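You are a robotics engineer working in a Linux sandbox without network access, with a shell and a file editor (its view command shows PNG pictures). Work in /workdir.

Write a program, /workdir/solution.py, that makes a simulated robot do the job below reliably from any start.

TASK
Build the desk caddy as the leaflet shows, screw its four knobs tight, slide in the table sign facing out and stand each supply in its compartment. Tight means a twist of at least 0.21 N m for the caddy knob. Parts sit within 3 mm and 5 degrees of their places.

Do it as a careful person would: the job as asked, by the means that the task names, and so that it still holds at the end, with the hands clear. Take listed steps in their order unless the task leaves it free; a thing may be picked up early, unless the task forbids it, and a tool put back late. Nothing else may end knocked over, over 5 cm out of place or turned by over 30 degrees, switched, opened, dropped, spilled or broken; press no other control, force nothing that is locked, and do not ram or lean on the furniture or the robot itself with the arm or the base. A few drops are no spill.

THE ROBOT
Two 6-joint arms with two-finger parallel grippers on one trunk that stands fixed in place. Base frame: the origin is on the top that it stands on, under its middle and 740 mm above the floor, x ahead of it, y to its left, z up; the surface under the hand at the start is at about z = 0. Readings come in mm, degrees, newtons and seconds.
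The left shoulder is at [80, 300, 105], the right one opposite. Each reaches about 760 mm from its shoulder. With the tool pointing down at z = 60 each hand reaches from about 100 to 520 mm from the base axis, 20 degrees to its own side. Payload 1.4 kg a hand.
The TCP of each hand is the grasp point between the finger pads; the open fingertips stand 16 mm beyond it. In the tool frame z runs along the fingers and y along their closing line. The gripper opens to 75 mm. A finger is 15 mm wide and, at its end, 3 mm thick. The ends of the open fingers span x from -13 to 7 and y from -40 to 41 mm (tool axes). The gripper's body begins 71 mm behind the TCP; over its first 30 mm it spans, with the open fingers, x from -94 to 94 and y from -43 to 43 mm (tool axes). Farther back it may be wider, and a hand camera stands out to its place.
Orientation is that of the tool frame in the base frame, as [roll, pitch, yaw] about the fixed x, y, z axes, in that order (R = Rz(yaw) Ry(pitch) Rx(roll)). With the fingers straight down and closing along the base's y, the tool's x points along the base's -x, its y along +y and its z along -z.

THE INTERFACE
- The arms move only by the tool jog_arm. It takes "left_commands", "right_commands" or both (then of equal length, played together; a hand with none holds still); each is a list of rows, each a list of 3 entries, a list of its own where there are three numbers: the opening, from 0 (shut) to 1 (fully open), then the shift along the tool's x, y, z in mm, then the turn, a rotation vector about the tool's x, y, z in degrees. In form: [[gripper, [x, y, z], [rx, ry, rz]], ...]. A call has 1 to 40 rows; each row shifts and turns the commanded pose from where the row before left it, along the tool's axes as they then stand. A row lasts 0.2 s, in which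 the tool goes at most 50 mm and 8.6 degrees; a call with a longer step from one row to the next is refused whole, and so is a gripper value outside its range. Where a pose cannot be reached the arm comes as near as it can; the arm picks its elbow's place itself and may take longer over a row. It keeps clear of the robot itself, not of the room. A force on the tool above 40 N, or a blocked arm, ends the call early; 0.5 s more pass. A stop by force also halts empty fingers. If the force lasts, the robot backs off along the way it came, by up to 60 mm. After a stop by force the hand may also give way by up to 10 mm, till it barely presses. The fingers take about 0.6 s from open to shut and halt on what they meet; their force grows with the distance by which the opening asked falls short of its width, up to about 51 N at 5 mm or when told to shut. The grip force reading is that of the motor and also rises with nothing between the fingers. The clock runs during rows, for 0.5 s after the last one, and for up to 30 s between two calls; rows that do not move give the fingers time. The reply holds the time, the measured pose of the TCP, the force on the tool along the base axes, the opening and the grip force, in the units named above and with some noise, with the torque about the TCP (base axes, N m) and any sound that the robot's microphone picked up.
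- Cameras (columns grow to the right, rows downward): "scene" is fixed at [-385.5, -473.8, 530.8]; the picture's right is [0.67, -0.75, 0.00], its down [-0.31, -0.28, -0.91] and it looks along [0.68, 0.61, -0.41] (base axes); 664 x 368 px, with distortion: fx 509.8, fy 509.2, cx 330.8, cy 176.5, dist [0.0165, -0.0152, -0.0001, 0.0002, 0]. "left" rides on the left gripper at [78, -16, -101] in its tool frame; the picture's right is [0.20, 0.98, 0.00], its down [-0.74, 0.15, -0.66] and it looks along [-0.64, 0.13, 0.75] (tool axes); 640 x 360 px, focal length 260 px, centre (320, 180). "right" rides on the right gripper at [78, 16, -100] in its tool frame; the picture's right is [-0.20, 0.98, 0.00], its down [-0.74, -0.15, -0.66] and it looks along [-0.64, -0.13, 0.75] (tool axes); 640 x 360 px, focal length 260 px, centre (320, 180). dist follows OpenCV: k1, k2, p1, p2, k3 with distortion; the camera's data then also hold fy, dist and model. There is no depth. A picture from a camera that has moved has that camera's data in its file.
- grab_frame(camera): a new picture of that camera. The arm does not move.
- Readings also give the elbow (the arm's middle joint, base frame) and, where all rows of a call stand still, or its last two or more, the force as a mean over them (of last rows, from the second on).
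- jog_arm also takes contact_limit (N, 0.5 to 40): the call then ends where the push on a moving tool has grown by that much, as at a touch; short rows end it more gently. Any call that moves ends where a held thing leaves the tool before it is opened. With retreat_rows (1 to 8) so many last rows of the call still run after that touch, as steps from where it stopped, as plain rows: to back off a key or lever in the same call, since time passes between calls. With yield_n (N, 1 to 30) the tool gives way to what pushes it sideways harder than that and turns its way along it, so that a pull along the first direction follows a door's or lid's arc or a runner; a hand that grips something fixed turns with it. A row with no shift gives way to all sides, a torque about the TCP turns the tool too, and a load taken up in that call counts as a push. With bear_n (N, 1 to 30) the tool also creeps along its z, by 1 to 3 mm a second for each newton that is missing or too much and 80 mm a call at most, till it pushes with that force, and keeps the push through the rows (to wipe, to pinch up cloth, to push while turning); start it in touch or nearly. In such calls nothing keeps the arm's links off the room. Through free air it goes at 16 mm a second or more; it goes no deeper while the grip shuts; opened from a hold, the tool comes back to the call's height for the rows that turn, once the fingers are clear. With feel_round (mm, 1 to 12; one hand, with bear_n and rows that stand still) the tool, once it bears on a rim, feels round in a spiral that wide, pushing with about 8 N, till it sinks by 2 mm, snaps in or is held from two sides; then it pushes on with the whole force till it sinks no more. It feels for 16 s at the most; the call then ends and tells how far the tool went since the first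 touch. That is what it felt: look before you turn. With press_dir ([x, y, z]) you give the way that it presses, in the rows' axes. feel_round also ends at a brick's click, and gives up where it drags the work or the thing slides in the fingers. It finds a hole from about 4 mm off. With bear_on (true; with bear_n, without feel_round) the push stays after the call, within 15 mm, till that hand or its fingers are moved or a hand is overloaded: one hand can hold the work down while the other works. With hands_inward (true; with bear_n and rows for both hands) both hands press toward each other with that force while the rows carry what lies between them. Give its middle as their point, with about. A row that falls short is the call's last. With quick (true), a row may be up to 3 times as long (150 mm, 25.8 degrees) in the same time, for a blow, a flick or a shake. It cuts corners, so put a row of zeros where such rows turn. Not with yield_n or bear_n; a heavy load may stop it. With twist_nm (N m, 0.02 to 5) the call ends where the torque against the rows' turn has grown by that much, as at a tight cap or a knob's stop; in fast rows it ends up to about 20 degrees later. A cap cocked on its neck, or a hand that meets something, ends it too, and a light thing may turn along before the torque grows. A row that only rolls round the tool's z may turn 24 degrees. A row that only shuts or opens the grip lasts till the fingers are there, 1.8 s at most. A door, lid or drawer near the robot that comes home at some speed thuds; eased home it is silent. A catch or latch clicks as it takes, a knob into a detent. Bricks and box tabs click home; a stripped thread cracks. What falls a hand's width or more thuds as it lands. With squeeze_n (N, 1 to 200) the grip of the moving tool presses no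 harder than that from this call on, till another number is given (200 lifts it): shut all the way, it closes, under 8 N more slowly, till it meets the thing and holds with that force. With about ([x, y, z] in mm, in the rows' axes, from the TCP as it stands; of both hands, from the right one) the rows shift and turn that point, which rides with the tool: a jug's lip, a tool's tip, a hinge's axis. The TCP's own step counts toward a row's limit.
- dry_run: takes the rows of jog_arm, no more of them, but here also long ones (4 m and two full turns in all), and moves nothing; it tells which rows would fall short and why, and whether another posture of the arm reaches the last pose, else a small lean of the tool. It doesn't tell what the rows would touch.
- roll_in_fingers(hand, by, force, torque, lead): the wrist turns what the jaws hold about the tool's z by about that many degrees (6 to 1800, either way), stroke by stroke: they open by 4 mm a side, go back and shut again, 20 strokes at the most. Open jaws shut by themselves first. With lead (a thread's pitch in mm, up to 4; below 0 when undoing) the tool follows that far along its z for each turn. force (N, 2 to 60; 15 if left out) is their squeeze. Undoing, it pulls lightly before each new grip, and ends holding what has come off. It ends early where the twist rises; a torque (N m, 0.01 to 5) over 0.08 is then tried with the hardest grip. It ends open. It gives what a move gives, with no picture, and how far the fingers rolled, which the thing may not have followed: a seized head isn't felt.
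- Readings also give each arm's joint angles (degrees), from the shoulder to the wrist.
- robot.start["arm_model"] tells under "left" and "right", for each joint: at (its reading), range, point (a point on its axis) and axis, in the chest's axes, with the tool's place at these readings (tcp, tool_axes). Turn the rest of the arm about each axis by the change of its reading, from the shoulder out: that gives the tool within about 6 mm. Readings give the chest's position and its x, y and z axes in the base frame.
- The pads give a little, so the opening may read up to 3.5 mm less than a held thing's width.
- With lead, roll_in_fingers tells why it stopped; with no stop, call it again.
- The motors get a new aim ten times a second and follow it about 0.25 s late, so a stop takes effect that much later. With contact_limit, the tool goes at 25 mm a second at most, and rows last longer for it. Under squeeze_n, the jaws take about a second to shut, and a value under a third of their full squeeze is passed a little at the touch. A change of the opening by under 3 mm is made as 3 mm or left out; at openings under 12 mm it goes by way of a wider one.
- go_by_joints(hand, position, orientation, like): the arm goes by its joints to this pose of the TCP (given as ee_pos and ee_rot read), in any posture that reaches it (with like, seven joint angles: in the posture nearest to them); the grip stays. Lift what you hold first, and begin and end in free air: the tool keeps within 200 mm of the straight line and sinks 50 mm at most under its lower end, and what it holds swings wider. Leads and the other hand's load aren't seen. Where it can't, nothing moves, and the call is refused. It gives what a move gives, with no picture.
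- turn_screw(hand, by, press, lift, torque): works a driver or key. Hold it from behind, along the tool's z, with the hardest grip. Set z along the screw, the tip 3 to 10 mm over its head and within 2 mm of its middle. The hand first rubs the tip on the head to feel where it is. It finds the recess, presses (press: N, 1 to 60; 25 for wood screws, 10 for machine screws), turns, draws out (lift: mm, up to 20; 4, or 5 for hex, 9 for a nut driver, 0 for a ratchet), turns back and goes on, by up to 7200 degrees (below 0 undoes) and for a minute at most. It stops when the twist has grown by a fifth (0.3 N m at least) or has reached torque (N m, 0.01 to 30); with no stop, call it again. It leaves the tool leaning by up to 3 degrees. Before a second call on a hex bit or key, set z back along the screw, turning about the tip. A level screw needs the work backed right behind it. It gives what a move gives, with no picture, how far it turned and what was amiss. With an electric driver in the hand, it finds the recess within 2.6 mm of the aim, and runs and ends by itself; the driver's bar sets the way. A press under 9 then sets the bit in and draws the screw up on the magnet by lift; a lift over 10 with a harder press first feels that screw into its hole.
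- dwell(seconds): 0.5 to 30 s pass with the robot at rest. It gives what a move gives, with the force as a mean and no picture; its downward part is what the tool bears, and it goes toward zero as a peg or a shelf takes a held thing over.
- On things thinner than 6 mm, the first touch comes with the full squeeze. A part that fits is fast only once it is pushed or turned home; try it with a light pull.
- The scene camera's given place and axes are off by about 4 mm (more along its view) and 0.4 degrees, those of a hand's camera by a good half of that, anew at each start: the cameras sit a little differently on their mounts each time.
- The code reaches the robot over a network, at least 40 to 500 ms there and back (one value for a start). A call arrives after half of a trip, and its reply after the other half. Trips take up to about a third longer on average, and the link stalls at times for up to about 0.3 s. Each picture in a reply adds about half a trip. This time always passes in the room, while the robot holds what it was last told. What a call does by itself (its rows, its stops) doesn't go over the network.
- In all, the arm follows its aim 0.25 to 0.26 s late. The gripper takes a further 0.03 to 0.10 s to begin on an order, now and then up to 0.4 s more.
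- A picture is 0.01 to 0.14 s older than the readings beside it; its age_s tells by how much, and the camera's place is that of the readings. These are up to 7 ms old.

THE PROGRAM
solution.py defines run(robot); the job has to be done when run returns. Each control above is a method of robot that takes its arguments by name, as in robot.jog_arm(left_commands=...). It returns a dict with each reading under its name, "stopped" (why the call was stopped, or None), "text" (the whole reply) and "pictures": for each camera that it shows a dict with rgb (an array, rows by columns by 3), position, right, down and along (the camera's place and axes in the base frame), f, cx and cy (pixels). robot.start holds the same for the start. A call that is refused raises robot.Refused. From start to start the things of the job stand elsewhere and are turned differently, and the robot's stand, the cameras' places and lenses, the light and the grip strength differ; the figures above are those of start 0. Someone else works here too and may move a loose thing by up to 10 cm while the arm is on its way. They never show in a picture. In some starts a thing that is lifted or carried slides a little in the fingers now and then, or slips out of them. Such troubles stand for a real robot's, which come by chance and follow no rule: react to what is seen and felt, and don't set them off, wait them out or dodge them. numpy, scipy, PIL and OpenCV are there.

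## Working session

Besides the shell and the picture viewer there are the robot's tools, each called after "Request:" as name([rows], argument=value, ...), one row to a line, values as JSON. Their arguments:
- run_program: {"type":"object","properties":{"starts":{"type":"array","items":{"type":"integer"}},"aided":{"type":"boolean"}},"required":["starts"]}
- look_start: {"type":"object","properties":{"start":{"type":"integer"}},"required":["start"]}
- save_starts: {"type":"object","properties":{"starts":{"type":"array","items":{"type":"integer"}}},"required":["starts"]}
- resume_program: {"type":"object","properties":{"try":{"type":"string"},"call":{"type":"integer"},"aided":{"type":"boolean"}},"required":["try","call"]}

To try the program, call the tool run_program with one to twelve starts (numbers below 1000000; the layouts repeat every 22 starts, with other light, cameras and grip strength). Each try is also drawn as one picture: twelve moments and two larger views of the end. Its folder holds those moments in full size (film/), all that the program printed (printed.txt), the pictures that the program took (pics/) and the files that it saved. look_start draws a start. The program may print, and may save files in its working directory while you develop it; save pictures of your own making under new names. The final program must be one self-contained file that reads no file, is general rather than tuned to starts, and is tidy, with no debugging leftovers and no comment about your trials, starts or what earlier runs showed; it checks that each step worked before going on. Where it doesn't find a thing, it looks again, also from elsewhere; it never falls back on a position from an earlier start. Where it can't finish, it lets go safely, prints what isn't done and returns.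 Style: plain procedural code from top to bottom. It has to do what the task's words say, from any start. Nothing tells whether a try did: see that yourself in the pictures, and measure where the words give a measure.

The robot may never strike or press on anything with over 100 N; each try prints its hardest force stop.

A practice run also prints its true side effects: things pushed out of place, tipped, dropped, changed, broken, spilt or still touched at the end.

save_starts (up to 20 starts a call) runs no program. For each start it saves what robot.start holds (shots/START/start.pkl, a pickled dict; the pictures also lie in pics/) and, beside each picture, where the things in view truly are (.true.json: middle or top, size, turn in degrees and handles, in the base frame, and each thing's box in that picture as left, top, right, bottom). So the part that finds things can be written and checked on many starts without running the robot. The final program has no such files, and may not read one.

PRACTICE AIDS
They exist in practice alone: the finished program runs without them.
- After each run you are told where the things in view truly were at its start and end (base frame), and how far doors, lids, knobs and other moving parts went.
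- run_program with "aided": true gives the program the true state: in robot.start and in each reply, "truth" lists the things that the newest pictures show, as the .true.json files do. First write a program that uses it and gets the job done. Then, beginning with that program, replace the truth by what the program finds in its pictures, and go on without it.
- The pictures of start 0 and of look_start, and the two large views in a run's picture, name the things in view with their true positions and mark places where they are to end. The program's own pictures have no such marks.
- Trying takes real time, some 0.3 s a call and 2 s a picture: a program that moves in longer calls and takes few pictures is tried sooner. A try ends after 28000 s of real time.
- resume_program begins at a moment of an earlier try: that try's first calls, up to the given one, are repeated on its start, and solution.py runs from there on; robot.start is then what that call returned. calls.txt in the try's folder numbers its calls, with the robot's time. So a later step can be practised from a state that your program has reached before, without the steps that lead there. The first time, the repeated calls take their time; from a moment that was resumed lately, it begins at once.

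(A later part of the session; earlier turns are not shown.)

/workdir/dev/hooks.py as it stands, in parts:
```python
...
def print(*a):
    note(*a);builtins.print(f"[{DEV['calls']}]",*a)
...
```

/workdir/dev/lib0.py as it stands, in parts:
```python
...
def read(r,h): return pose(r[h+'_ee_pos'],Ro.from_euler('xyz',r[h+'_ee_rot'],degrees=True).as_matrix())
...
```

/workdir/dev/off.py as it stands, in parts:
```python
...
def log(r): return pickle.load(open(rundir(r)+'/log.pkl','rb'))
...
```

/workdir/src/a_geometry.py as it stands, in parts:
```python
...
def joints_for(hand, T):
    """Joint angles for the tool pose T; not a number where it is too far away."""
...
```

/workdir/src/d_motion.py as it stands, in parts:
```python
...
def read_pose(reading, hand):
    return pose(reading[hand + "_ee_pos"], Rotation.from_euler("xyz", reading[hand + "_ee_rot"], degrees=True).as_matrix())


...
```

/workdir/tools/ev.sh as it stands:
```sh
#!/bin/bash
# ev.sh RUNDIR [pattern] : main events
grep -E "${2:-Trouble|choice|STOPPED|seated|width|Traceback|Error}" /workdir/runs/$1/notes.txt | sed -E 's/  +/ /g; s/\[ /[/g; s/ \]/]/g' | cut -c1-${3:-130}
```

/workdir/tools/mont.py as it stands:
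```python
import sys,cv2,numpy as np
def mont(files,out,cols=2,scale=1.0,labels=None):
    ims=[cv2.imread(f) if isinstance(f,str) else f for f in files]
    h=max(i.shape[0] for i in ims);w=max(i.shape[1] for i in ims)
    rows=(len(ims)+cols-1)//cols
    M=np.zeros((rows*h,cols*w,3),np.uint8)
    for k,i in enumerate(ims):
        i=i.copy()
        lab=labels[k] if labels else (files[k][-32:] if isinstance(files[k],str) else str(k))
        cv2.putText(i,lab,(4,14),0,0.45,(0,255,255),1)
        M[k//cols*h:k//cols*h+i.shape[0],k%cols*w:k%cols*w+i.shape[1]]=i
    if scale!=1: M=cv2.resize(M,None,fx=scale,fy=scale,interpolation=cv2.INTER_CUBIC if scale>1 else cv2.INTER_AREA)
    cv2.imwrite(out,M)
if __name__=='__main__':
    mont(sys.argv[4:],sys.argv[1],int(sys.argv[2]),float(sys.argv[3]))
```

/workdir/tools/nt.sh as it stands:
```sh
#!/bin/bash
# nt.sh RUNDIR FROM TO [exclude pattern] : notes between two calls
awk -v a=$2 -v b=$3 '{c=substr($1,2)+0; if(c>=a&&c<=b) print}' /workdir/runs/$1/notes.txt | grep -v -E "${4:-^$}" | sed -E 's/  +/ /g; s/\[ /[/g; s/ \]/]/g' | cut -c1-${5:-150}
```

Request:
run_program(starts=[110,111,113,116,120,123], aided=true)

```text
start 110: the program ran to its end; ended at 2006 s after 1109 calls; force stops 1, the hardest at 40 N; side effects: none; picture: runs/032_start110/film.png
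truly, at the start (base frame, mm): caddy base middle [263.0, 215.0, 40.0], turned 87.0 degrees; corner post middle [234.0, 522.0, 33.0], turned 33.0 degrees; corner post middle [325.0, 504.0, 33.0], turned 103.0 degrees; corner post middle [297.0, 580.0, 33.0], turned -103.0 degrees; corner post middle [320.0, 632.0, 33.0], turned 33.0 degrees; red caddy wall middle [203.0, 405.0, 36.0], turned -90.0 degrees; yellow caddy wall middle [294.0, 405.0, 36.0], turned -90.0 degrees; green caddy wall middle [338.0, 405.0, 36.0], turned -90.0 degrees; blue caddy wall middle [250.0, 405.0, 36.0], turned -90.0 degrees; lower divider middle [255.0, 45.0, 35.0], turned -90.0 degrees; upper divider middle [295.0, 45.0, 35.0], turned -90.0 degrees; table sign middle [190.0, 45.0, 30.0], turned -90.0 degrees; crayon tube middle [364.0, 60.0, 51.0], turned 76.0 degrees; glue stick middle [125.0, -156.0, 55.0], turned -11.0 degrees; glue bottle middle [73.0, 125.0, 65.0], turned -99.0 degrees; pencil tube middle [219.0, -61.0, 56.0], turned 62.0 degrees
truly, at the end (base frame, mm): caddy base middle [322.0, 228.0, 40.0], turned 42.0 degrees; corner post middle [245.0, 231.0, 40.0], turned -48.0 degrees; corner post middle [318.0, 151.0, 40.0], turned 42.0 degrees; corner post middle [398.0, 225.0, 40.0], turned 131.0 degrees; corner post middle [325.0, 304.0, 40.0], turned -138.0 degrees; red caddy wall middle [359.0, 187.0, 41.0], turned 43.0 degrees; yellow caddy wall middle [360.0, 263.0, 41.0], turned 132.0 degrees; green caddy wall middle [287.0, 266.0, 41.0], turned -137.0 degrees; blue caddy wall middle [283.0, 193.0, 41.0], turned -48.0 degrees; lower divider middle [322.0, 228.0, 40.0], turned 42.0 degrees; upper divider middle [322.0, 228.0, 40.0], turned -48.0 degrees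; table sign middle [361.0, 184.0, 63.0], turned 43.0 degrees; crayon tube middle [320.0, 192.0, 61.0], turned 115.0 degrees; glue stick middle [359.0, 225.0, 65.0], turned 149.0 degrees; glue bottle middle [326.0, 265.0, 75.0], turned -81.0 degrees; pencil tube middle [285.0, 229.0, 66.0], turned 75.0 degrees
[771] Trouble: the hand does not come to its place
[1063] Trouble: stopped in row 10 (left hand): the force on the tool passed its limit at 40 N (the readings are from after the stop)
[1109] The caddy is built and filled.

start 111: the program ran to its end; ended at 2392 s after 1195 calls; force stops 0; side effects: none; picture: runs/032_start111/film.png
truly, at the start (base frame, mm): caddy base middle [253.0, -191.0, 40.0], turned -105.0 degrees; corner post middle [91.0, -115.0, 33.0], turned 30.0 degrees; corner post middle [141.0, 173.0, 33.0], turned 91.0 degrees; corner post middle [245.0, 131.0, 33.0], turned 111.0 degrees; corner post middle [347.0, -75.0, 33.0], turned 108.0 degrees; red caddy wall middle [203.0, 5.0, 36.0], turned -90.0 degrees; yellow caddy wall middle [294.0, 5.0, 36.0], turned -90.0 degrees; green caddy wall middle [338.0, 5.0, 36.0], turned -90.0 degrees; blue caddy wall middle [250.0, 5.0, 36.0], turned -90.0 degrees; lower divider middle [255.0, -355.0, 35.0], turned -90.0 degrees; upper divider middle [295.0, -355.0, 35.0], turned -90.0 degrees; crayon tube middle [168.0, -454.0, 51.0], turned 129.0 degrees; glue stick middle [374.0, -379.0, 55.0], turned -103.0 degrees; glue bottle middle [100.0, -418.0, 65.0], turned -37.0 degrees; pencil tube middle [456.0, -368.0, 56.0], turned 81.0 degrees; caddy knob middle [320.0, 104.0, 7.0], turned 9.0 degrees
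truly, at the end (base frame, mm): caddy base middle [282.0, -220.0, 40.0], turned -100.0 degrees; corner post middle [238.0, -158.0, 40.0], turned -100.0 degrees; corner post middle [219.0, -264.0, 40.0], turned -9.0 degrees; corner post middle [344.0, -176.0, 40.0], turned 170.0 degrees; corner post middle [326.0, -283.0, 40.0], turned 80.0 degrees; red caddy wall middle [227.0, -211.0, 41.0], turned -100.0 degrees; yellow caddy wall middle [273.0, -271.0, 41.0], turned -10.0 degrees; green caddy wall middle [333.0, -229.0, 41.0], turned 80.0 degrees; blue caddy wall middle [290.0, -169.0, 41.0], turned 170.0 degrees; lower divider middle [281.0, -220.0, 40.0], turned 80.0 degrees; upper divider middle [282.0, -220.0, 40.0], turned -10.0 degrees; table sign middle [190.0, -355.0, 30.0], turned -90.0 degrees; crayon tube middle [168.0, -454.0, 51.0], turned 129.0 degrees; glue stick middle [374.0, -379.0, 55.0], turned -103.0 degrees; glue bottle middle [100.0, -418.0, 65.0], turned -37.0 degrees; pencil tube middle [456.0, -368.0, 56.0], turned 81.0 degrees
[336] Trouble: the red wall does not go in
[479] Trouble: the yellow wall does not go in
[584] Trouble: the yellow wall does not go in
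[1122] Trouble: a pose is out of reach
[1124] Trouble: a pose is out of reach
[1128] Trouble: a pose is out of reach
[1130] Trouble: a pose is out of reach
[1132] Trouble: a pose is out of reach
[1150] Trouble: the hand does not settle over the knob
[1168] Trouble: the hand does not settle over the knob
[1186] Trouble: the hand does not settle over the knob
[1192] Trouble: a pose is out of reach
[1195] Not done: glue bottle, crayon tube, glue stick, pencil tube, table sign, knob

start 113: the program ran to its end; ended at 1443 s after 773 calls; force stops 0; side effects: none; picture: runs/032_start113/film.png
truly, at the start (base frame, mm): caddy base middle [230.0, 215.0, 40.0], turned 142.0 degrees; corner post middle [251.0, 546.0, 33.0], turned -113.0 degrees; corner post middle [160.0, 550.0, 33.0], turned -127.0 degrees; corner post middle [396.0, 527.0, 33.0], turned -14.0 degrees; red caddy wall middle [203.0, 405.0, 36.0], turned -90.0 degrees; yellow caddy wall middle [294.0, 405.0, 36.0], turned -90.0 degrees; green caddy wall middle [338.0, 405.0, 36.0], turned -90.0 degrees; blue caddy wall middle [250.0, 405.0, 36.0], turned -90.0 degrees; lower divider middle [255.0, 45.0, 35.0], turned -90.0 degrees; upper divider middle [295.0, 45.0, 35.0], turned -90.0 degrees; table sign middle [190.0, 45.0, 30.0], turned -90.0 degrees; crayon tube middle [80.0, 63.0, 51.0], turned 169.0 degrees; glue stick middle [576.0, -25.0, 55.0], turned 123.0 degrees; glue bottle middle [-1.0, 152.0, 65.0], turned -177.0 degrees; pencil tube middle [391.0, -231.0, 56.0], turned -7.0 degrees; caddy knob middle [364.0, 20.0, 7.0], turned -174.0 degrees
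truly, at the end (base frame, mm): caddy base middle [225.0, 205.0, 40.0], turned 147.0 degrees; corner post middle [150.0, 190.0, 40.0], turned -35.0 degrees; corner post middle [300.0, 221.0, 40.0], turned 147.0 degrees; corner post middle [240.0, 130.0, 40.0], turned 58.0 degrees; corner post middle [209.0, 280.0, 40.0], turned -123.0 degrees; red caddy wall middle [255.0, 252.0, 41.0], turned 147.0 degrees; yellow caddy wall middle [181.0, 234.0, 41.0], turned -123.0 degrees; green caddy wall middle [196.0, 162.0, 41.0], turned -33.0 degrees; blue caddy wall middle [269.0, 177.0, 41.0], turned 57.0 degrees; lower divider middle [224.0, 205.0, 40.0], turned -33.0 degrees; upper divider middle [156.0, -702.0, 30.0], turned 149.0 degrees; table sign middle [190.0, 45.0, 30.0], turned -90.0 degrees; crayon tube middle [80.0, 63.0, 51.0], turned 169.0 degrees; glue stick middle [576.0, -25.0, 55.0], turned 123.0 degrees; glue bottle middle [-1.0, 152.0, 65.0], turned -177.0 degrees; pencil tube middle [391.0, -231.0, 56.0], turned -7.0 degrees
[501] Trouble: a pose is out of reach
[531] Trouble: a pose is out of reach
[548] Trouble: a pose is out of reach
[561] Trouble: a pose is out of reach
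[648] Trouble: the upper divider does not go in
[717] Trouble: a pose is out of reach
[732] Trouble: a pose is out of reach
[745] Trouble: a pose is out of reach
[758] Trouble: a pose is out of reach
[773] Not done: glue bottle, crayon tube, glue stick, pencil tube, upper divider, table sign, knob, knob, knob, knob

start 116: the program ran to its end; ended at 79 s after 42 calls; force stops 0; side effects: none; picture: runs/032_start116/film.png
truly, at the start (base frame, mm): caddy base middle [273.0, 127.0, 40.0], turned 75.0 degrees; corner post middle [119.0, 144.0, 33.0], turned 130.0 degrees; corner post middle [139.0, 406.0, 33.0], turned -176.0 degrees; corner post middle [330.0, 424.0, 33.0], turned -85.0 degrees; corner post middle [58.0, 481.0, 33.0], turned 84.0 degrees; red caddy wall middle [203.0, 305.0, 36.0], turned -90.0 degrees; yellow caddy wall middle [294.0, 305.0, 36.0], turned -90.0 degrees; green caddy wall middle [338.0, 305.0, 36.0], turned -90.0 degrees; blue caddy wall middle [250.0, 305.0, 36.0], turned -90.0 degrees; lower divider middle [255.0, -55.0, 35.0], turned -90.0 degrees; upper divider middle [295.0, -55.0, 35.0], turned -90.0 degrees; table sign middle [190.0, -55.0, 30.0], turned -90.0 degrees; crayon tube middle [320.0, -214.0, 51.0], turned 122.0 degrees; glue stick middle [80.0, -67.0, 55.0], turned -179.0 degrees; glue bottle middle [428.0, -239.0, 65.0], turned -59.0 degrees; pencil tube middle [216.0, -121.0, 56.0], turned 67.0 degrees
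truly, at the end (base frame, mm): caddy base middle [273.0, 127.0, 40.0], turned 75.0 degrees; corner post middle [119.0, 144.0, 33.0], turned 130.0 degrees; corner post middle [139.0, 406.0, 33.0], turned -176.0 degrees; corner post middle [330.0, 424.0, 33.0], turned -85.0 degrees; corner post middle [58.0, 481.0, 33.0], turned 84.0 degrees; red caddy wall middle [203.0, 305.0, 36.0], turned -90.0 degrees; yellow caddy wall middle [294.0, 305.0, 36.0], turned -90.0 degrees; green caddy wall middle [338.0, 305.0, 36.0], turned -90.0 degrees; blue caddy wall middle [250.0, 305.0, 36.0], turned -90.0 degrees; lower divider middle [255.0, -55.0, 35.0], turned -90.0 degrees; upper divider middle [295.0, -55.0, 35.0], turned -90.0 degrees; table sign middle [190.0, -55.0, 30.0], turned -90.0 degrees; crayon tube middle [320.0, -214.0, 51.0], turned 122.0 degrees; glue stick middle [80.0, -67.0, 55.0], turned -179.0 degrees; glue bottle middle [428.0, -239.0, 65.0], turned -59.0 degrees; pencil tube middle [216.0, -121.0, 56.0], turned 67.0 degrees
[40] Trouble: a pose is out of reach
[42] Not done: glue bottle, crayon tube, glue stick, pencil tube, red wall, yellow wall, green wall, blue wall, upper divider, lower divider, table sign, post, post, post, post, knob, knob, knob, knob

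start 120: the program ran to its end; ended at 2379 s after 1244 calls; force stops 0; side effects: none; picture: runs/032_start120/film.png
truly, at the start (base frame, mm): caddy base middle [166.0, -82.0, 40.0], turned 144.0 degrees; corner post middle [379.0, -26.0, 33.0], turned -163.0 degrees; corner post middle [329.0, 264.0, 33.0], turned 173.0 degrees; corner post middle [99.0, 65.0, 33.0], turned -140.0 degrees; corner post middle [222.0, 236.0, 33.0], turned 40.0 degrees; red caddy wall middle [203.0, 105.0, 36.0], turned -90.0 degrees; blue caddy wall middle [250.0, 105.0, 36.0], turned -90.0 degrees; lower divider middle [255.0, -255.0, 35.0], turned -90.0 degrees; upper divider middle [295.0, -255.0, 35.0], turned -90.0 degrees; table sign middle [190.0, -255.0, 30.0], turned -90.0 degrees; crayon tube middle [292.0, -374.0, 51.0], turned 62.0 degrees; glue stick middle [404.0, -188.0, 55.0], turned 132.0 degrees; glue bottle middle [515.0, -407.0, 65.0], turned 150.0 degrees; pencil tube middle [417.0, -341.0, 56.0], turned -163.0 degrees; caddy knob middle [336.0, -130.0, 7.0], turned 4.0 degrees; caddy knob middle [397.0, 85.0, 7.0], turned -166.0 degrees
truly, at the end (base frame, mm): caddy base middle [183.0, -100.0, 40.0], turned -22.0 degrees; corner post middle [113.0, -130.0, 40.0], turned -22.0 degrees; corner post middle [254.0, -71.0, 40.0], turned 158.0 degrees; corner post middle [213.0, -171.0, 40.0], turned 68.0 degrees; corner post middle [154.0, -30.0, 40.0], turned -112.0 degrees; red caddy wall middle [163.0, -151.0, 41.0], turned -22.0 degrees; yellow caddy wall middle [232.0, -120.0, 41.0], turned 68.0 degrees; green caddy wall middle [203.0, -52.0, 41.0], turned 158.0 degrees; blue caddy wall middle [135.0, -81.0, 41.0], turned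 -112.0 degrees; lower divider middle [183.0, -100.0, 40.0], turned 158.0 degrees; upper divider middle [183.0, -100.0, 40.0], turned 68.0 degrees; table sign middle [162.0, -154.0, 63.0], turned -22.0 degrees; crayon tube middle [152.0, -113.0, 61.0], turned 41.0 degrees; glue stick middle [200.0, -135.0, 65.0], turned 140.0 degrees; glue bottle middle [216.0, -87.0, 75.0], turned 127.0 degrees; pencil tube middle [172.0, -66.0, 66.0], turned -82.0 degrees
[743] Trouble: the knob is not where it was
[799] Trouble: the hand does not come to its place
[882] Trouble: the hand does not come to its place
[883] Trouble: there is no free way
[1244] The caddy is built and filled.

start 123: the program ran to its end; ended at 2240 s after 1039 calls; force stops 1, the hardest at 48 N; side effects: caddy knob is still touched; picture: runs/032_start123/film.png
truly, at the start (base frame, mm): caddy base middle [198.0, 9.0, 40.0], turned 56.0 degrees; corner post middle [307.0, 304.0, 33.0], turned -117.0 degrees; corner post middle [399.0, 233.0, 33.0], turned 57.0 degrees; corner post middle [359.0, 320.0, 33.0], turned 8.0 degrees; red caddy wall middle [203.0, 205.0, 36.0], turned -90.0 degrees; yellow caddy wall middle [294.0, 205.0, 36.0], turned -90.0 degrees; green caddy wall middle [338.0, 205.0, 36.0], turned -90.0 degrees; blue caddy wall middle [250.0, 205.0, 36.0], turned -90.0 degrees; lower divider middle [255.0, -155.0, 35.0], turned -90.0 degrees; upper divider middle [295.0, -155.0, 35.0], turned -90.0 degrees; table sign middle [190.0, -155.0, 30.0], turned -90.0 degrees; crayon tube middle [359.0, -74.0, 51.0], turned -110.0 degrees; glue bottle middle [510.0, -202.0, 65.0], turned -159.0 degrees; pencil tube middle [100.0, -169.0, 56.0], turned -171.0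 degrees; caddy knob middle [329.0, 71.0, 7.0], turned -94.0 degrees; caddy knob middle [124.0, 151.0, 7.0], turned 5.0 degrees
truly, at the end (base frame, mm): caddy base middle [257.0, 356.0, 194.0], turned 131.0 degrees; corner post middle [214.0, 350.0, 131.0], turned -49.0 degrees; corner post middle [241.0, 431.0, 197.0], turned -108.0 degrees; corner post middle [299.0, 363.0, 257.0], turned 130.0 degrees; corner post middle [273.0, 282.0, 192.0], turned 72.0 degrees; red caddy wall middle [270.0, 398.0, 228.0], turned 130.0 degrees; yellow caddy wall middle [228.0, 389.0, 165.0], turned -108.0 degrees; green caddy wall middle [243.0, 317.0, 163.0], turned -49.0 degrees; blue caddy wall middle [284.0, 323.0, 223.0], turned 72.0 degrees; lower divider middle [256.0, 356.0, 193.0], turned 131.0 degrees; upper divider middle [256.0, 356.0, 193.0], turned 72.0 degrees; table sign middle [190.0, -155.0, 30.0], turned -90.0 degrees; crayon tube middle [366.0, -118.0, 51.0], turned -114.0 degrees; glue stick middle [170.0, -357.0, 55.0], turned -155.0 degrees; glue bottle middle [510.0, -202.0, 65.0], turned -159.0 degrees; pencil tube middle [100.0, -169.0, 56.0], turned -171.0 degrees
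[983] Trouble: the knob's thread has not caught
[1019] Trouble: a pose is out of reach
[1025] Trouble: a pose is out of reach
[1026] Trouble: no hand can bring the knob to its seat
[1027] Trouble: no hand can bring the knob to its seat
[1028] Trouble: no hand can bring the knob to its seat
[1029] Trouble: no hand can bring the knob to its seat
[1030] Trouble: no hand can bring the knob to its seat
[1031] Trouble: no hand can bring the knob to its seat
[1037] Trouble: stopped in row 2 (left hand): the force on the tool passed its limit at 48 N (the readings are from after the stop)
[1039] Not done: glue bottle, crayon tube, glue stick, pencil tube, table sign, knob
```

```bash
cd /workdir && for r in runs/032*; do echo $r; tail -1 $r/notes.txt; done; tools/ev.sh 032_start110 "Trouble|choice|STOPPED|PULLED|pull |Traceback|Error" 150
```

```text
runs/032_start110
[1109 2006s] real time 2651.84
runs/032_start111
[1195 2392s] real time 2998.54
runs/032_start113
[773 1443s] real time 1653.57
runs/032_start116
[42 79s] real time 55.45
runs/032_start120
[1244 2379s] real time 3180.65
runs/032_start123
[1039 2239s] real time 3030.53
[111 218s] choice build left post 0.98 15.0 [-54. 54.] -90.0
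[147 271s] choice build left post 1.51 15.0 [-54. -54.] 0.0
[150 277s] choice build left post 0.99 15.0 [-54. -54.] 0.0
[185 326s] choice build left post 1.61 15.0 [54. -54.] 90.0
[221 377s] choice slide_caddy left post 2.34 15.0 [267.53 216.49] 56.5
[234 398s] choice build left post 1.2 15.0 [54. 54.] 180.0
[237 405s] choice build left post 1.7 15.0 [54. 54.] 180.0
[271 448s] choice build left yellow wall 0.6 10.0 [54. -0.] 90.0
[303 497s] choice build left green wall 1.79 10.0 [0. 54.] 180.0
[332 537s] choice build left blue wall 1.87 0.0 [-54. 0.] -90.0
[361 580s] choice build left red wall 2.58 10.0 [0. -54.] 0.0
[395 636s] choice build left lower divider 1.45 10.0 [0. 0.] 180.0
[426 677s] choice build left upper divider 0.77 10.0 [0. 0.] -90.0
[474 755s] choice build left knob 0.74 0.0 [54. 54.] 75.0
[497 793s] pull [0.78 4.87 0.78 4.87]
[561 920s] STOPPED jog_arm stopped in row 23 (left hand): the torque grew by the amount asked; the commanded pose is now the measured one
[572 934s] PULLED [0.21 0.27 0.29 0.28 0.35] 0.08
[575 938s] choice build left knob 0.73 0.0 [-54. -54.] 75.0
[596 973s] pull [0.76 3.87 0.76 3.87]
[663 1102s] STOPPED jog_arm stopped in row 33 (left hand): the torque grew by the amount asked; the commanded pose is now the measured one
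[674 1116s] PULLED [0.23 0.33 0.31 0.36] 0.08
[677 1120s] choice build left knob 0.75 0.0 [54. -54.] 90.0
[703 1161s] pull [0.71 3.35 0.71 3.36]
[768 1292s] STOPPED jog_arm stopped in row 26 (left hand): the torque grew by the amount asked; the commanded pose is now the measured one
[771 1295s] Trouble: the hand does not come to its place
[782 1316s] STOPPED jog_arm stopped in row 6 (left hand): the torque grew by the amount asked; the commanded pose is now the measured one
[797 1334s] PULLED [0.13 0.21 0.28 0.27 0.29 0.36] 0.08
[800 1338s] choice build left knob 2.14 0.0 [-54. 54.] 90.0
[823 1378s] pull [0.77 5.27 0.77 5.27]
[895 1520s] STOPPED jog_arm stopped in row 23 (left hand): the torque grew by the amount asked; the commanded pose is now the measured one
[906 1535s] PULLED [0.13 0.2 0.29 0.39] 0.08
[909 1538s] choice build left table sign 1.62 0.0 [0. -58.45] 0.0
[912 1545s] choice build left table sign 1.64 0.0 [0. -58.45] 0.0
[945 1588s] choice build left glue bottle 2.91 15.0 [25. 25.] -30.0
[970 1630s] choice slide_caddy left blue wall 4.63 10.0 [299.8 204.42] 2.07
[983 1679s] choice build left crayon tube 3.52 30.0 [-25. -25.] 0.0
[1010 1729s] choice slide_caddy left green wall 7.29 20.0 [296.84 235.02] -94.09
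[1022 1771s] choice build left glue stick 4.31 30.0 [25. -25.] 120.0
[1048 1836s] choice slide_caddy left green wall 6.51 20.0 [299.16 239.94] 28.95
[1063 1891s] STOPPED jog_arm stopped in row 10 (left hand): the force on the tool passed its limit at 40 N (the readings are from after the stop); the
[1063 1891s] Trouble: stopped in row 10 (left hand): the force on the tool passed its limit at 40 N (the readings are from after the stop)
[1064 1893s] choice slide_caddy left green wall 7.55 20.0 [327.95 235.03] 43.32
[1078 1946s] choice build left pencil tube 3.68 30.0 [-25. 25.] -30.0
```

View /workdir/runs/032_start110/film.png

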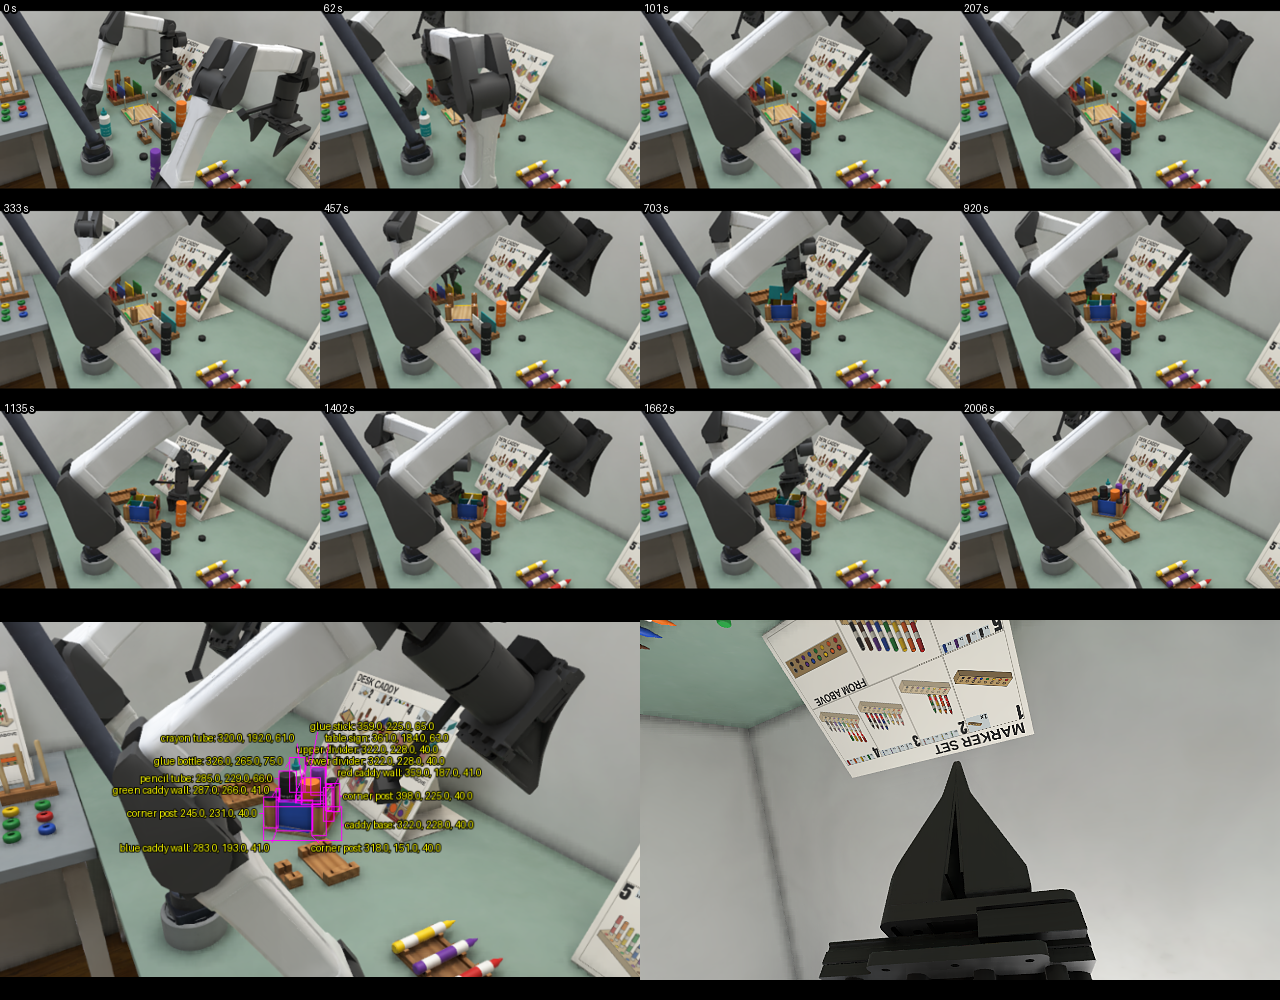

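```bash
cd /workdir && cat dev/w1.py; tail -8 runs/032_start116/notes.txt; python3 - <<'EOF'
exec(open('/workdir/dev/off.py').read())
for l in log('032_start116'):
    if l[0]=='call' and l[1]>=38 and l[2]=='jog_arm':
        r=l[4];h='left' if 'left_commands' in l[3] else 'right'
        print(l[1],h,r['text'][:300],r[h+'_joint angles'],joints_for(h,read_pose(r,h)), len(l[3][h+'_commands']))
    if l[0]=='drive' and l[1]>=36: print(l[1],l[2],l[3],l[4][-1] if len(l[4]) else None)
EOF
```

```text
exec(open('/workdir/dev/off.py').read())
r=sys.argv[1];L=[l for l in log(r) if l[0]=='call'];prev=None
def tr(R,n): return [(t['centre'],t.get('yaw')) for t in R.get('truth') or [] if n in t['name'] and (n!='knob' or t['centre'][2]>50)]
for a,b in zip(sys.argv[2::2],sys.argv[3::2]):
  for l in L:
    if int(a)<=l[1]<=int(b):
        k,R=l[3],l[4];h='right' if 'right_commands' in k else 'left';rows=k.get(h+'_commands',[])
        if l[2]=='jog_arm': print(l[1],'t',R['t'],len(rows),'rows',{x:y for x,y in k.items() if 'comm' not in x},'yaw',R[h+'_ee_rot'][2],'z',R[h+'_ee_pos'][2],'F',R[h+'_wrist_force'][2],'Mz',R[h+'_moment'][2],'w',R[h+'_gripper_width'],(R['stopped'] or '')[:18])
        else: print(l[1],'   look',tr(R,'knob'),tr(R,'base'))
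  print()
[40 72s] Trouble: a pose is out of reach
[42 79s] Not done: glue bottle, crayon tube, glue stick, pencil tube, red wall, yellow wall, green wall, blue wall, upper divider, lower divider, table sign, post, post, post, post, knob, knob, knob, knob
[42 79s] real time 55.45
36 right [ 83.5   -5.22  99.78  75.27 105.62 -12.07] [  66.93   11.36   91.52   76.67  126.54 -100.25]
38 right t: 68.3
left_ee_pos: [264.3, 354.8, 334.2]
left_ee_rot: [-178.9, 50.0, -164.0]
left_wrist_force: [-0.3, 1.4, -2.6]
left_moment: [-0.03, -0.02, -0.02]
left_gripper_width: 0.0
left_finger_force: 42.8
left_joint angles: [-15.7, -29.9, 0.0, 85.3, 74.6, 89.2, 0.2]
left_elbow: [-48.1, 270.1, 333.9]
right_ [8.8, 0.4, 0.0, 105.4, 80.2, 122.7, -95.9] [  8.8    0.4  105.43  80.21 122.72 -95.86] 11
38 right [  66.93   11.36   91.52   76.67  126.54 -100.25] [  8.33  -0.53 106.09  80.32 122.26 -95.71]
40 right t: 71.5
left_ee_pos: [264.2, 354.8, 334.3]
left_ee_rot: [-178.9, 50.0, -164.0]
left_wrist_force: [-0.5, 1.1, -1.8]
left_moment: [-0.07, -0.06, -0.02]
left_gripper_width: 0.0
left_finger_force: 43.4
left_joint angles: [-15.7, -29.9, 0.0, 85.3, 74.7, 89.2, 0.2]
left_elbow: [-48.1, 270.1, 333.9]
right_ [104.9, -10.8, 0.0, 113.7, 80.8, 122.7, -66.7] [104.93 -10.8  113.68  80.82 122.72 -66.72] 14
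41 right t: 77.6
left_ee_pos: [264.2, 354.7, 334.5]
left_ee_rot: [-179.0, 50.0, -164.0]
left_wrist_force: [0.2, 1.2, -1.1]
left_moment: [-0.04, -0.06, 0.01]
left_gripper_width: 0.0
left_finger_force: 42.8
left_joint angles: [-15.7, -29.9, 0.0, 85.2, 74.7, 89.2, 0.2]
left_elbow: [-48.1, 270.1, 333.9]
right_ee [-16.6, -29.4, 0.0, 84.7, 75.3, 88.4, -1.8] [-16.66 -29.39  84.66  75.34  88.43  -1.86] 28
41 right [104.93 -10.8  113.68  80.82 122.72 -66.72] [-15. -30.  85.  75.  90.   0.]
42 left t: 78.6
left_ee_pos: [264.4, 354.7, 334.6]
left_ee_rot: [-179.0, 50.0, -164.0]
left_wrist_force: [-0.6, 0.0, -2.1]
left_mean force: [-0.25, 0.88, -1.67]
left_moment: [-0.05, -0.03, -0.08]
left_gripper_width: 0.0
left_finger_force: 43.0
left_joint angles: [-15.7, -29.9, 0.0, 85.2, 74.7, 89.2, 0.2]
le [-15.7, -29.9, 0.0, 85.2, 74.7, 89.2, 0.2] [-15.56 -29.87  85.16  74.7   89.33   0.28] 2
42 left [-15. -30.  85.  75.  90.   0.] [-15. -30.  85.  75.  90.   0.]
```

```bash
cd /workdir && tools/nt.sh 032_start113 470 565 "signs|settle|locate|in hand" 170
```

```text
[470 880s] lower 26.5 [-0.78 0.69 28.87 0.4 0.91 -0.04] [0.1, -0.3, 2.8]
[471 882s] lower 17.67 [-0.8 0.9 20.38 0.4 0.91 -0.04] [0.2, 0.5, 1.7]
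[472 883s] lower 8.83 [-1.09 0.53 11.1 0.41 0.81 -0.04] [0.4, 0.4, 1.9]
[473 885s] lower -3.0 [-0.75 0.79 0.21 0.41 0.72 -0.04] [0.7, 0.4, 3.2]
[477 889s] seated lower divider 0.96 0.55 [-0.71 0.23 -0.52 0.07 0.06 0.15]
[477 889s] CHECKPOINT before upper divider
[477 889s] direct upper divider 1.31
[477 889s] choice build right upper divider 1.31 30.0 [0. 0.] 90.0
[480 897s] reach miss [0.25 -2.77 -43.96 1.69 0.51 0.67]
[482 900s] reach miss [0.9 -1.87 0.36 -0.06 -0.17 -0.31]
[484 903s] reach miss [-0.08 0.33 0.12 -0.13 0.19 0.35]
[486 905s] at grasp [-1.65 -0.86 0.61 -0.08 -0.3 0.21]
[487 908s] width 3.2 4
[491 913s] CHECKPOINT over the seat upper divider
[494 917s] line up miss [-0.2 0.97 -4.35 0.05 -0.67 0.05]
[496 920s] line up miss [-0.85 0.03 -0.68 -0.06 0.2 0.21]
[497 923s] corners -1.37 [0.23 0.13] [-5.69 2.5] [2.4, 7.0, 1.8]
[498 925s] corners 3.02 [0.18 -0.62] [2.9 5.19] [-2.8, -8.5, -3.1]
[499 929s] corners 3.3 [-0.78 -0.42] [1.83 3.92] [1.3, 3.8, 2.7]
[500 931s] corners 2.58 [-0.72 -0.36] [1.7 3.97] [-1.2, -2.4, -0.4]
[501 933s] lower 74 [0.29 -0.53 84.04 -0.55 1.57 -0.09] [-2.3, -7.7, -4.2]
[501 933s] Trouble: a pose is out of reach
[502 934s] CHECKPOINT before upper divider
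[502 934s] direct upper divider 0.83
[502 934s] choice build right upper divider 0.83 29.95 [0. 0.] 90.0
[504 935s] CHECKPOINT over the seat upper divider
[507 939s] line up miss [0.18 0.07 -6.54 -0.29 -1.16 0.26]
[509 942s] line up miss [0.18 0.88 0.04 0.41 -0.04 0.1]
[510 945s] corners -2.99 [-0.09 -0.17] [-2.15 7.51] [2.0, 6.2, 3.6]
[511 950s] corners -1.9 [0.3 0.04] [-3.75 5.51] [0.2, 1.6, -1.6]
[512 952s] corners 3.3 [1.91 1.29] [1.39 4.47] [-3.7, -9.1, -3.6]
[513 956s] corners 3.68 [2.01 2.64] [2.23 4.42] [-1.9, -4.5, -0.9]
[514 958s] corners 1.43 [1.95 2.58] [0.25 2.26] [-2.1, -6.7, -3.0]
[515 960s] lower 74 [-1.89 1.65 85.26 -0.25 1.72 -0.2] [-1.7, -7.6, -5.6]
[517 962s] line up miss [0.31 0.48 1.46 0.2 0.52 -0.39]
[518 965s] corners -0.18 [1. 0.58] [-3.06 4.02] [-0.4, 0.0, -0.3]
[519 968s] corners 5.98 [-2.13 -2.02] [-1.03 -2.75] [2.8, 10.1, 4.0]
[520 971s] corners 4.21 [1.36 0.49] [0.5 -1.29] [0.6, 4.5, 1.9]
[521 973s] corners 4.4 [0.45 -0.07] [-1.83 -3.97] [2.4, 7.2, 2.9]
[522 975s] lower 74 [-0.57 1.59 81.65 -0.32 1.2 -0.29] [-2.0, -6.6, -3.2]
[524 977s] line up miss [-1.6 -0.86 0.59 -0.12 0.1 0.06]
[526 980s] line up miss [-0.17 -0.3 0.23 -0.04 0.2 0.04]
[527 983s] corners -1.41 [0. -0.07] [-3.15 5.21] [1.6, 6.2, 2.3]
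[528 986s] corners 3.19 [0.21 -0.47] [2.88 6.08] [-3.6, -7.5, -3.6]
[529 989s] corners 3.17 [-0.16 0.24] [2.22 4.67] [0.6, 2.4, 0.9]
[530 991s] corners 2.89 [0.27 0.49] [1.86 4.13] [-1.7, -4.4, -0.7]
[531 993s] lower 74 [-0.34 -0.57 85.29 -0.45 1.58 -0.01] [-0.3, 0.0, 0.0]
[531 993s] Trouble: a pose is out of reach
[532 994s] CHECKPOINT before upper divider
[532 994s] direct upper divider 0.98
[532 994s] choice build right upper divider 0.98 29.86 [0. 0.] 90.0
[534 996s] CHECKPOINT over the seat upper divider
[537 1000s] line up miss [1.69 -3.23 -4.26 -0.34 -0.65 0.35]
[539 1002s] line up miss [-0.56 1.13 1.04 0.47 0.08 -0.06]
[541 1005s] line up miss [-0.54 1.1 2.64 0.05 0.01 -0.23]
[543 1008s] line up miss [-0.6 -0.88 0.95 -0.18 0.18 0.02]
[544 1011s] corners -2.01 [0.51 0.48] [-5.37 2.95] [1.8, 6.8, 1.9]
[545 1014s] corners 3.92 [-0.61 -1.32] [0.5 2.57] [-5.0, -12.6, -6.6]
[546 1017s] corners 3.42 [0.28 0.99] [-0.57 1.33] [1.5, 5.3, 2.7]
[547 1019s] corners 2.92 [0.41 0.77] [-0.67 1.24] [-0.3, -0.8, 1.0]
[548 1021s] lower 74 [0.93 0.04 81.58 -0.33 1.37 -0.19] [-2.7, -7.7, -4.5]
[548 1021s] Trouble: a pose is out of reach
[549 1023s] CHECKPOINT before upper divider
[549 1023s] direct upper divider 2.17
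[549 1023s] choice build right upper divider 2.17 29.72 [0. 0.] 90.0
[551 1024s] CHECKPOINT over the seat upper divider
[554 1028s] line up miss [2.43 -1.69 -3.45 0. -0.9 0.02]
[556 1031s] line up miss [-0.07 -0.32 -1.31 0.08 0.11 -0.01]
[557 1034s] corners -2.67 [-0.27 -0.24] [-2.77 5.95] [1.6, 5.9, 1.5]
[558 1038s] corners -2.77 [0.73 0.49] [-1.17 8.04] [-0.6, 1.1, 0.4]
[559 1040s] lower 74 [-2.62 -0.28 78.81 -0.46 5.37 0.31] [-1.5, -4.6, -2.4]
[561 1043s] line up miss [1.98 1.02 -2.92 0.14 -0.04 -0.05]
[561 1043s] Trouble: a pose is out of reach
[562 1045s] CHECKPOINT before upper divider
[562 1045s] direct upper divider 1.16
[562 1045s] choice build right upper divider 1.16 29.96 [0. 0.] 90.0
[564 1046s] CHECKPOINT over the seat upper divider
```

```bash
cd /workdir && cat dev/w5.py dev/w6.py; python3 - <<'EOF'
exec(open('/workdir/dev/off.py').read())
for l in log('032_start116'):
    if l[0]=='call' and l[1]==40: print(l[4]['text'][-700:]); print(l[4]['stopped'])
EOF
python3 dev/w5.py 032_start113 "upper divider" 495,497,510,527 2>&1 | tail -5; grep -c . runs/032_start113/calls.txt; tools/nt.sh 032_start113 486 497 "xxx" 170
```

```text
exec(open('/workdir/dev/bench.py').read())
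r=sys.argv[1];name=sys.argv[2];V=views(r,[int(c) for c in sys.argv[3].split(',')]);ims=[];s=int(sys.argv[4]) if len(sys.argv)>4 else 4
for c,v in V.items():
    job=job_of(v);t=min([t for t in v['things'] if t['name']==name and 'pose' in t],key=lambda t:np.linalg.norm((t['pose']-v['tool'])[:3,3]))
    if t['state']=='held': locate_in_hand(job,v,t)
    else: locate(job,v,t,12)
    p=project(v,apply(t['pose'],t['model']['points']));a,b=180//s,240//s;m=np.clip(np.array([639,359])-(p.min(0)+p.max(0))/2,[a,b],[640-a,360-b])
    im=np.vstack([cv2.resize(draw(v,B,s=s,crop=(m[0],m[1],a,b),gamma=.7),(360,480)) for B in ([],[t,fing(v)])]);cv2.putText(im,str(c),(5,20),0,.7,(0,255,255),2);ims.append(im)
cv2.imwrite('/workdir/v/v2.png',np.hstack(ims))
exec(open('/workdir/dev/off.py').read())
r=sys.argv[1];V=views(r,[int(c) for c in sys.argv[2].split(',')]);s=int(sys.argv[3]) if len(sys.argv)>3 else 3;ims=[]
for c,v in V.items():
    p=project(v,v['tool'][:3,3][None])[0];a,b=200//s,200//s;m=np.clip(np.array([639,359])-p,[a,b],[640-a,360-b])
    im=cv2.resize(draw(v,[],s=s,crop=(m[0],m[1],a,b),gamma=.65),(400,400));cv2.putText(im,str(c),(5,20),0,.7,(0,255,255),2);ims.append(im)
while len(ims)%4: ims.append(ims[0]*0)
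cv2.imwrite('/workdir/v/v2.png',np.vstack([np.hstack(ims[i:i+4]) for i in range(0,len(ims),4)]))
3.4
left_joint angles: [-15.7, -29.9, 0.0, 85.3, 74.7, 89.2, 0.2]
left_elbow: [-48.1, 270.1, 333.9]
right_ee_pos: [130.0, -81.6, 177.7]
right_ee_rot: [-169.6, -31.4, -10.2]
right_wrist_force: [1.2, 2.1, -0.1]
right_moment: [0.0, 0.08, 0.03]
right_gripper_width: 0.0
right_finger_force: 43.0
right_joint angles: [104.9, -10.8, 0.0, 113.7, 80.8, 122.7, -66.7]
right_elbow: [68.0, -328.2, 364.1]
right hand out of reach, approached as far as the arm can: row 12 (row 12: the arm would meet the robot's body; short by 17.0 mm and 4.0 degrees)
right joints allow a turn about the tool's z of: [200.0, -50.0]
chest position: [0.1, 0.0, 105.1]
chest axes: [[1.0, 0.0, 0.0], [0.0, 1.0, 0.0], [0.0, 0.0, 1.0]]
None
                                    ~~~~~~~~~^^^^^
    return _nx.concatenate(arrs, 1, dtype=dtype, casting=casting)
           ~~~~~~~~~~~~~~~^^^^^^^^^^^^^^^^^^^^^^^^^^^^^^^^^^^^^^^
ValueError: need at least one array to concatenate
773
[486 905s] locate upper divider 0.95 0.38 [2.43 -0.54 0.89 -0.07 -0.36 -0.04]
[486 905s] at grasp [-1.65 -0.86 0.61 -0.08 -0.3 0.21]
[487 908s] width 3.2 4
[489 909s] in hand upper divider 0.44 0.41 [-0.08 -0.14 0.76 -0.38 -0.24 -0.38] [-0.08 -0.14 0.76 -0.38 -0.24 -0.38]
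[491 913s] locate caddy 0.8 0.67 [-2.4 -0.4 1.2 -0.46 -0.38 0.09]
[491 913s] in hand upper divider 0.54 0.54 [-1.24 0.04 0.19 -0. 0.59 0.14] [-1.33 -0.09 0.95 -0.38 0.35 -0.24]
[491 913s] CHECKPOINT over the seat upper divider
[494 917s] locate caddy 0.8 0.71 [-0.34 0.13 -0.84 -0.17 -0.08 0.01]
[494 917s] in hand upper divider 0.53 0.54 [-0.5 -0.07 0.12 -0.08 0.28 0.08] [-1.2 -0.18 0.98 -0.46 0.34 -0.23]
[494 917s] line up miss [-0.2 0.97 -4.35 0.05 -0.67 0.05]
[496 920s] locate caddy 0.81 0.73 [-0.4 -0.16 0.39 -0.03 0.02 -0.06]
[496 920s] in hand upper divider 0.52 0.51 [0.1 -0.03 0.13 -0.04 0.04 -0.01] [-1.1 -0.18 1.08 -0.42 0.38 -0.25]
[496 920s] line up miss [-0.85 0.03 -0.68 -0.06 0.2 0.21]
[497 923s] corners -1.37 [0.23 0.13] [-5.69 2.5] [2.4, 7.0, 1.8]
```

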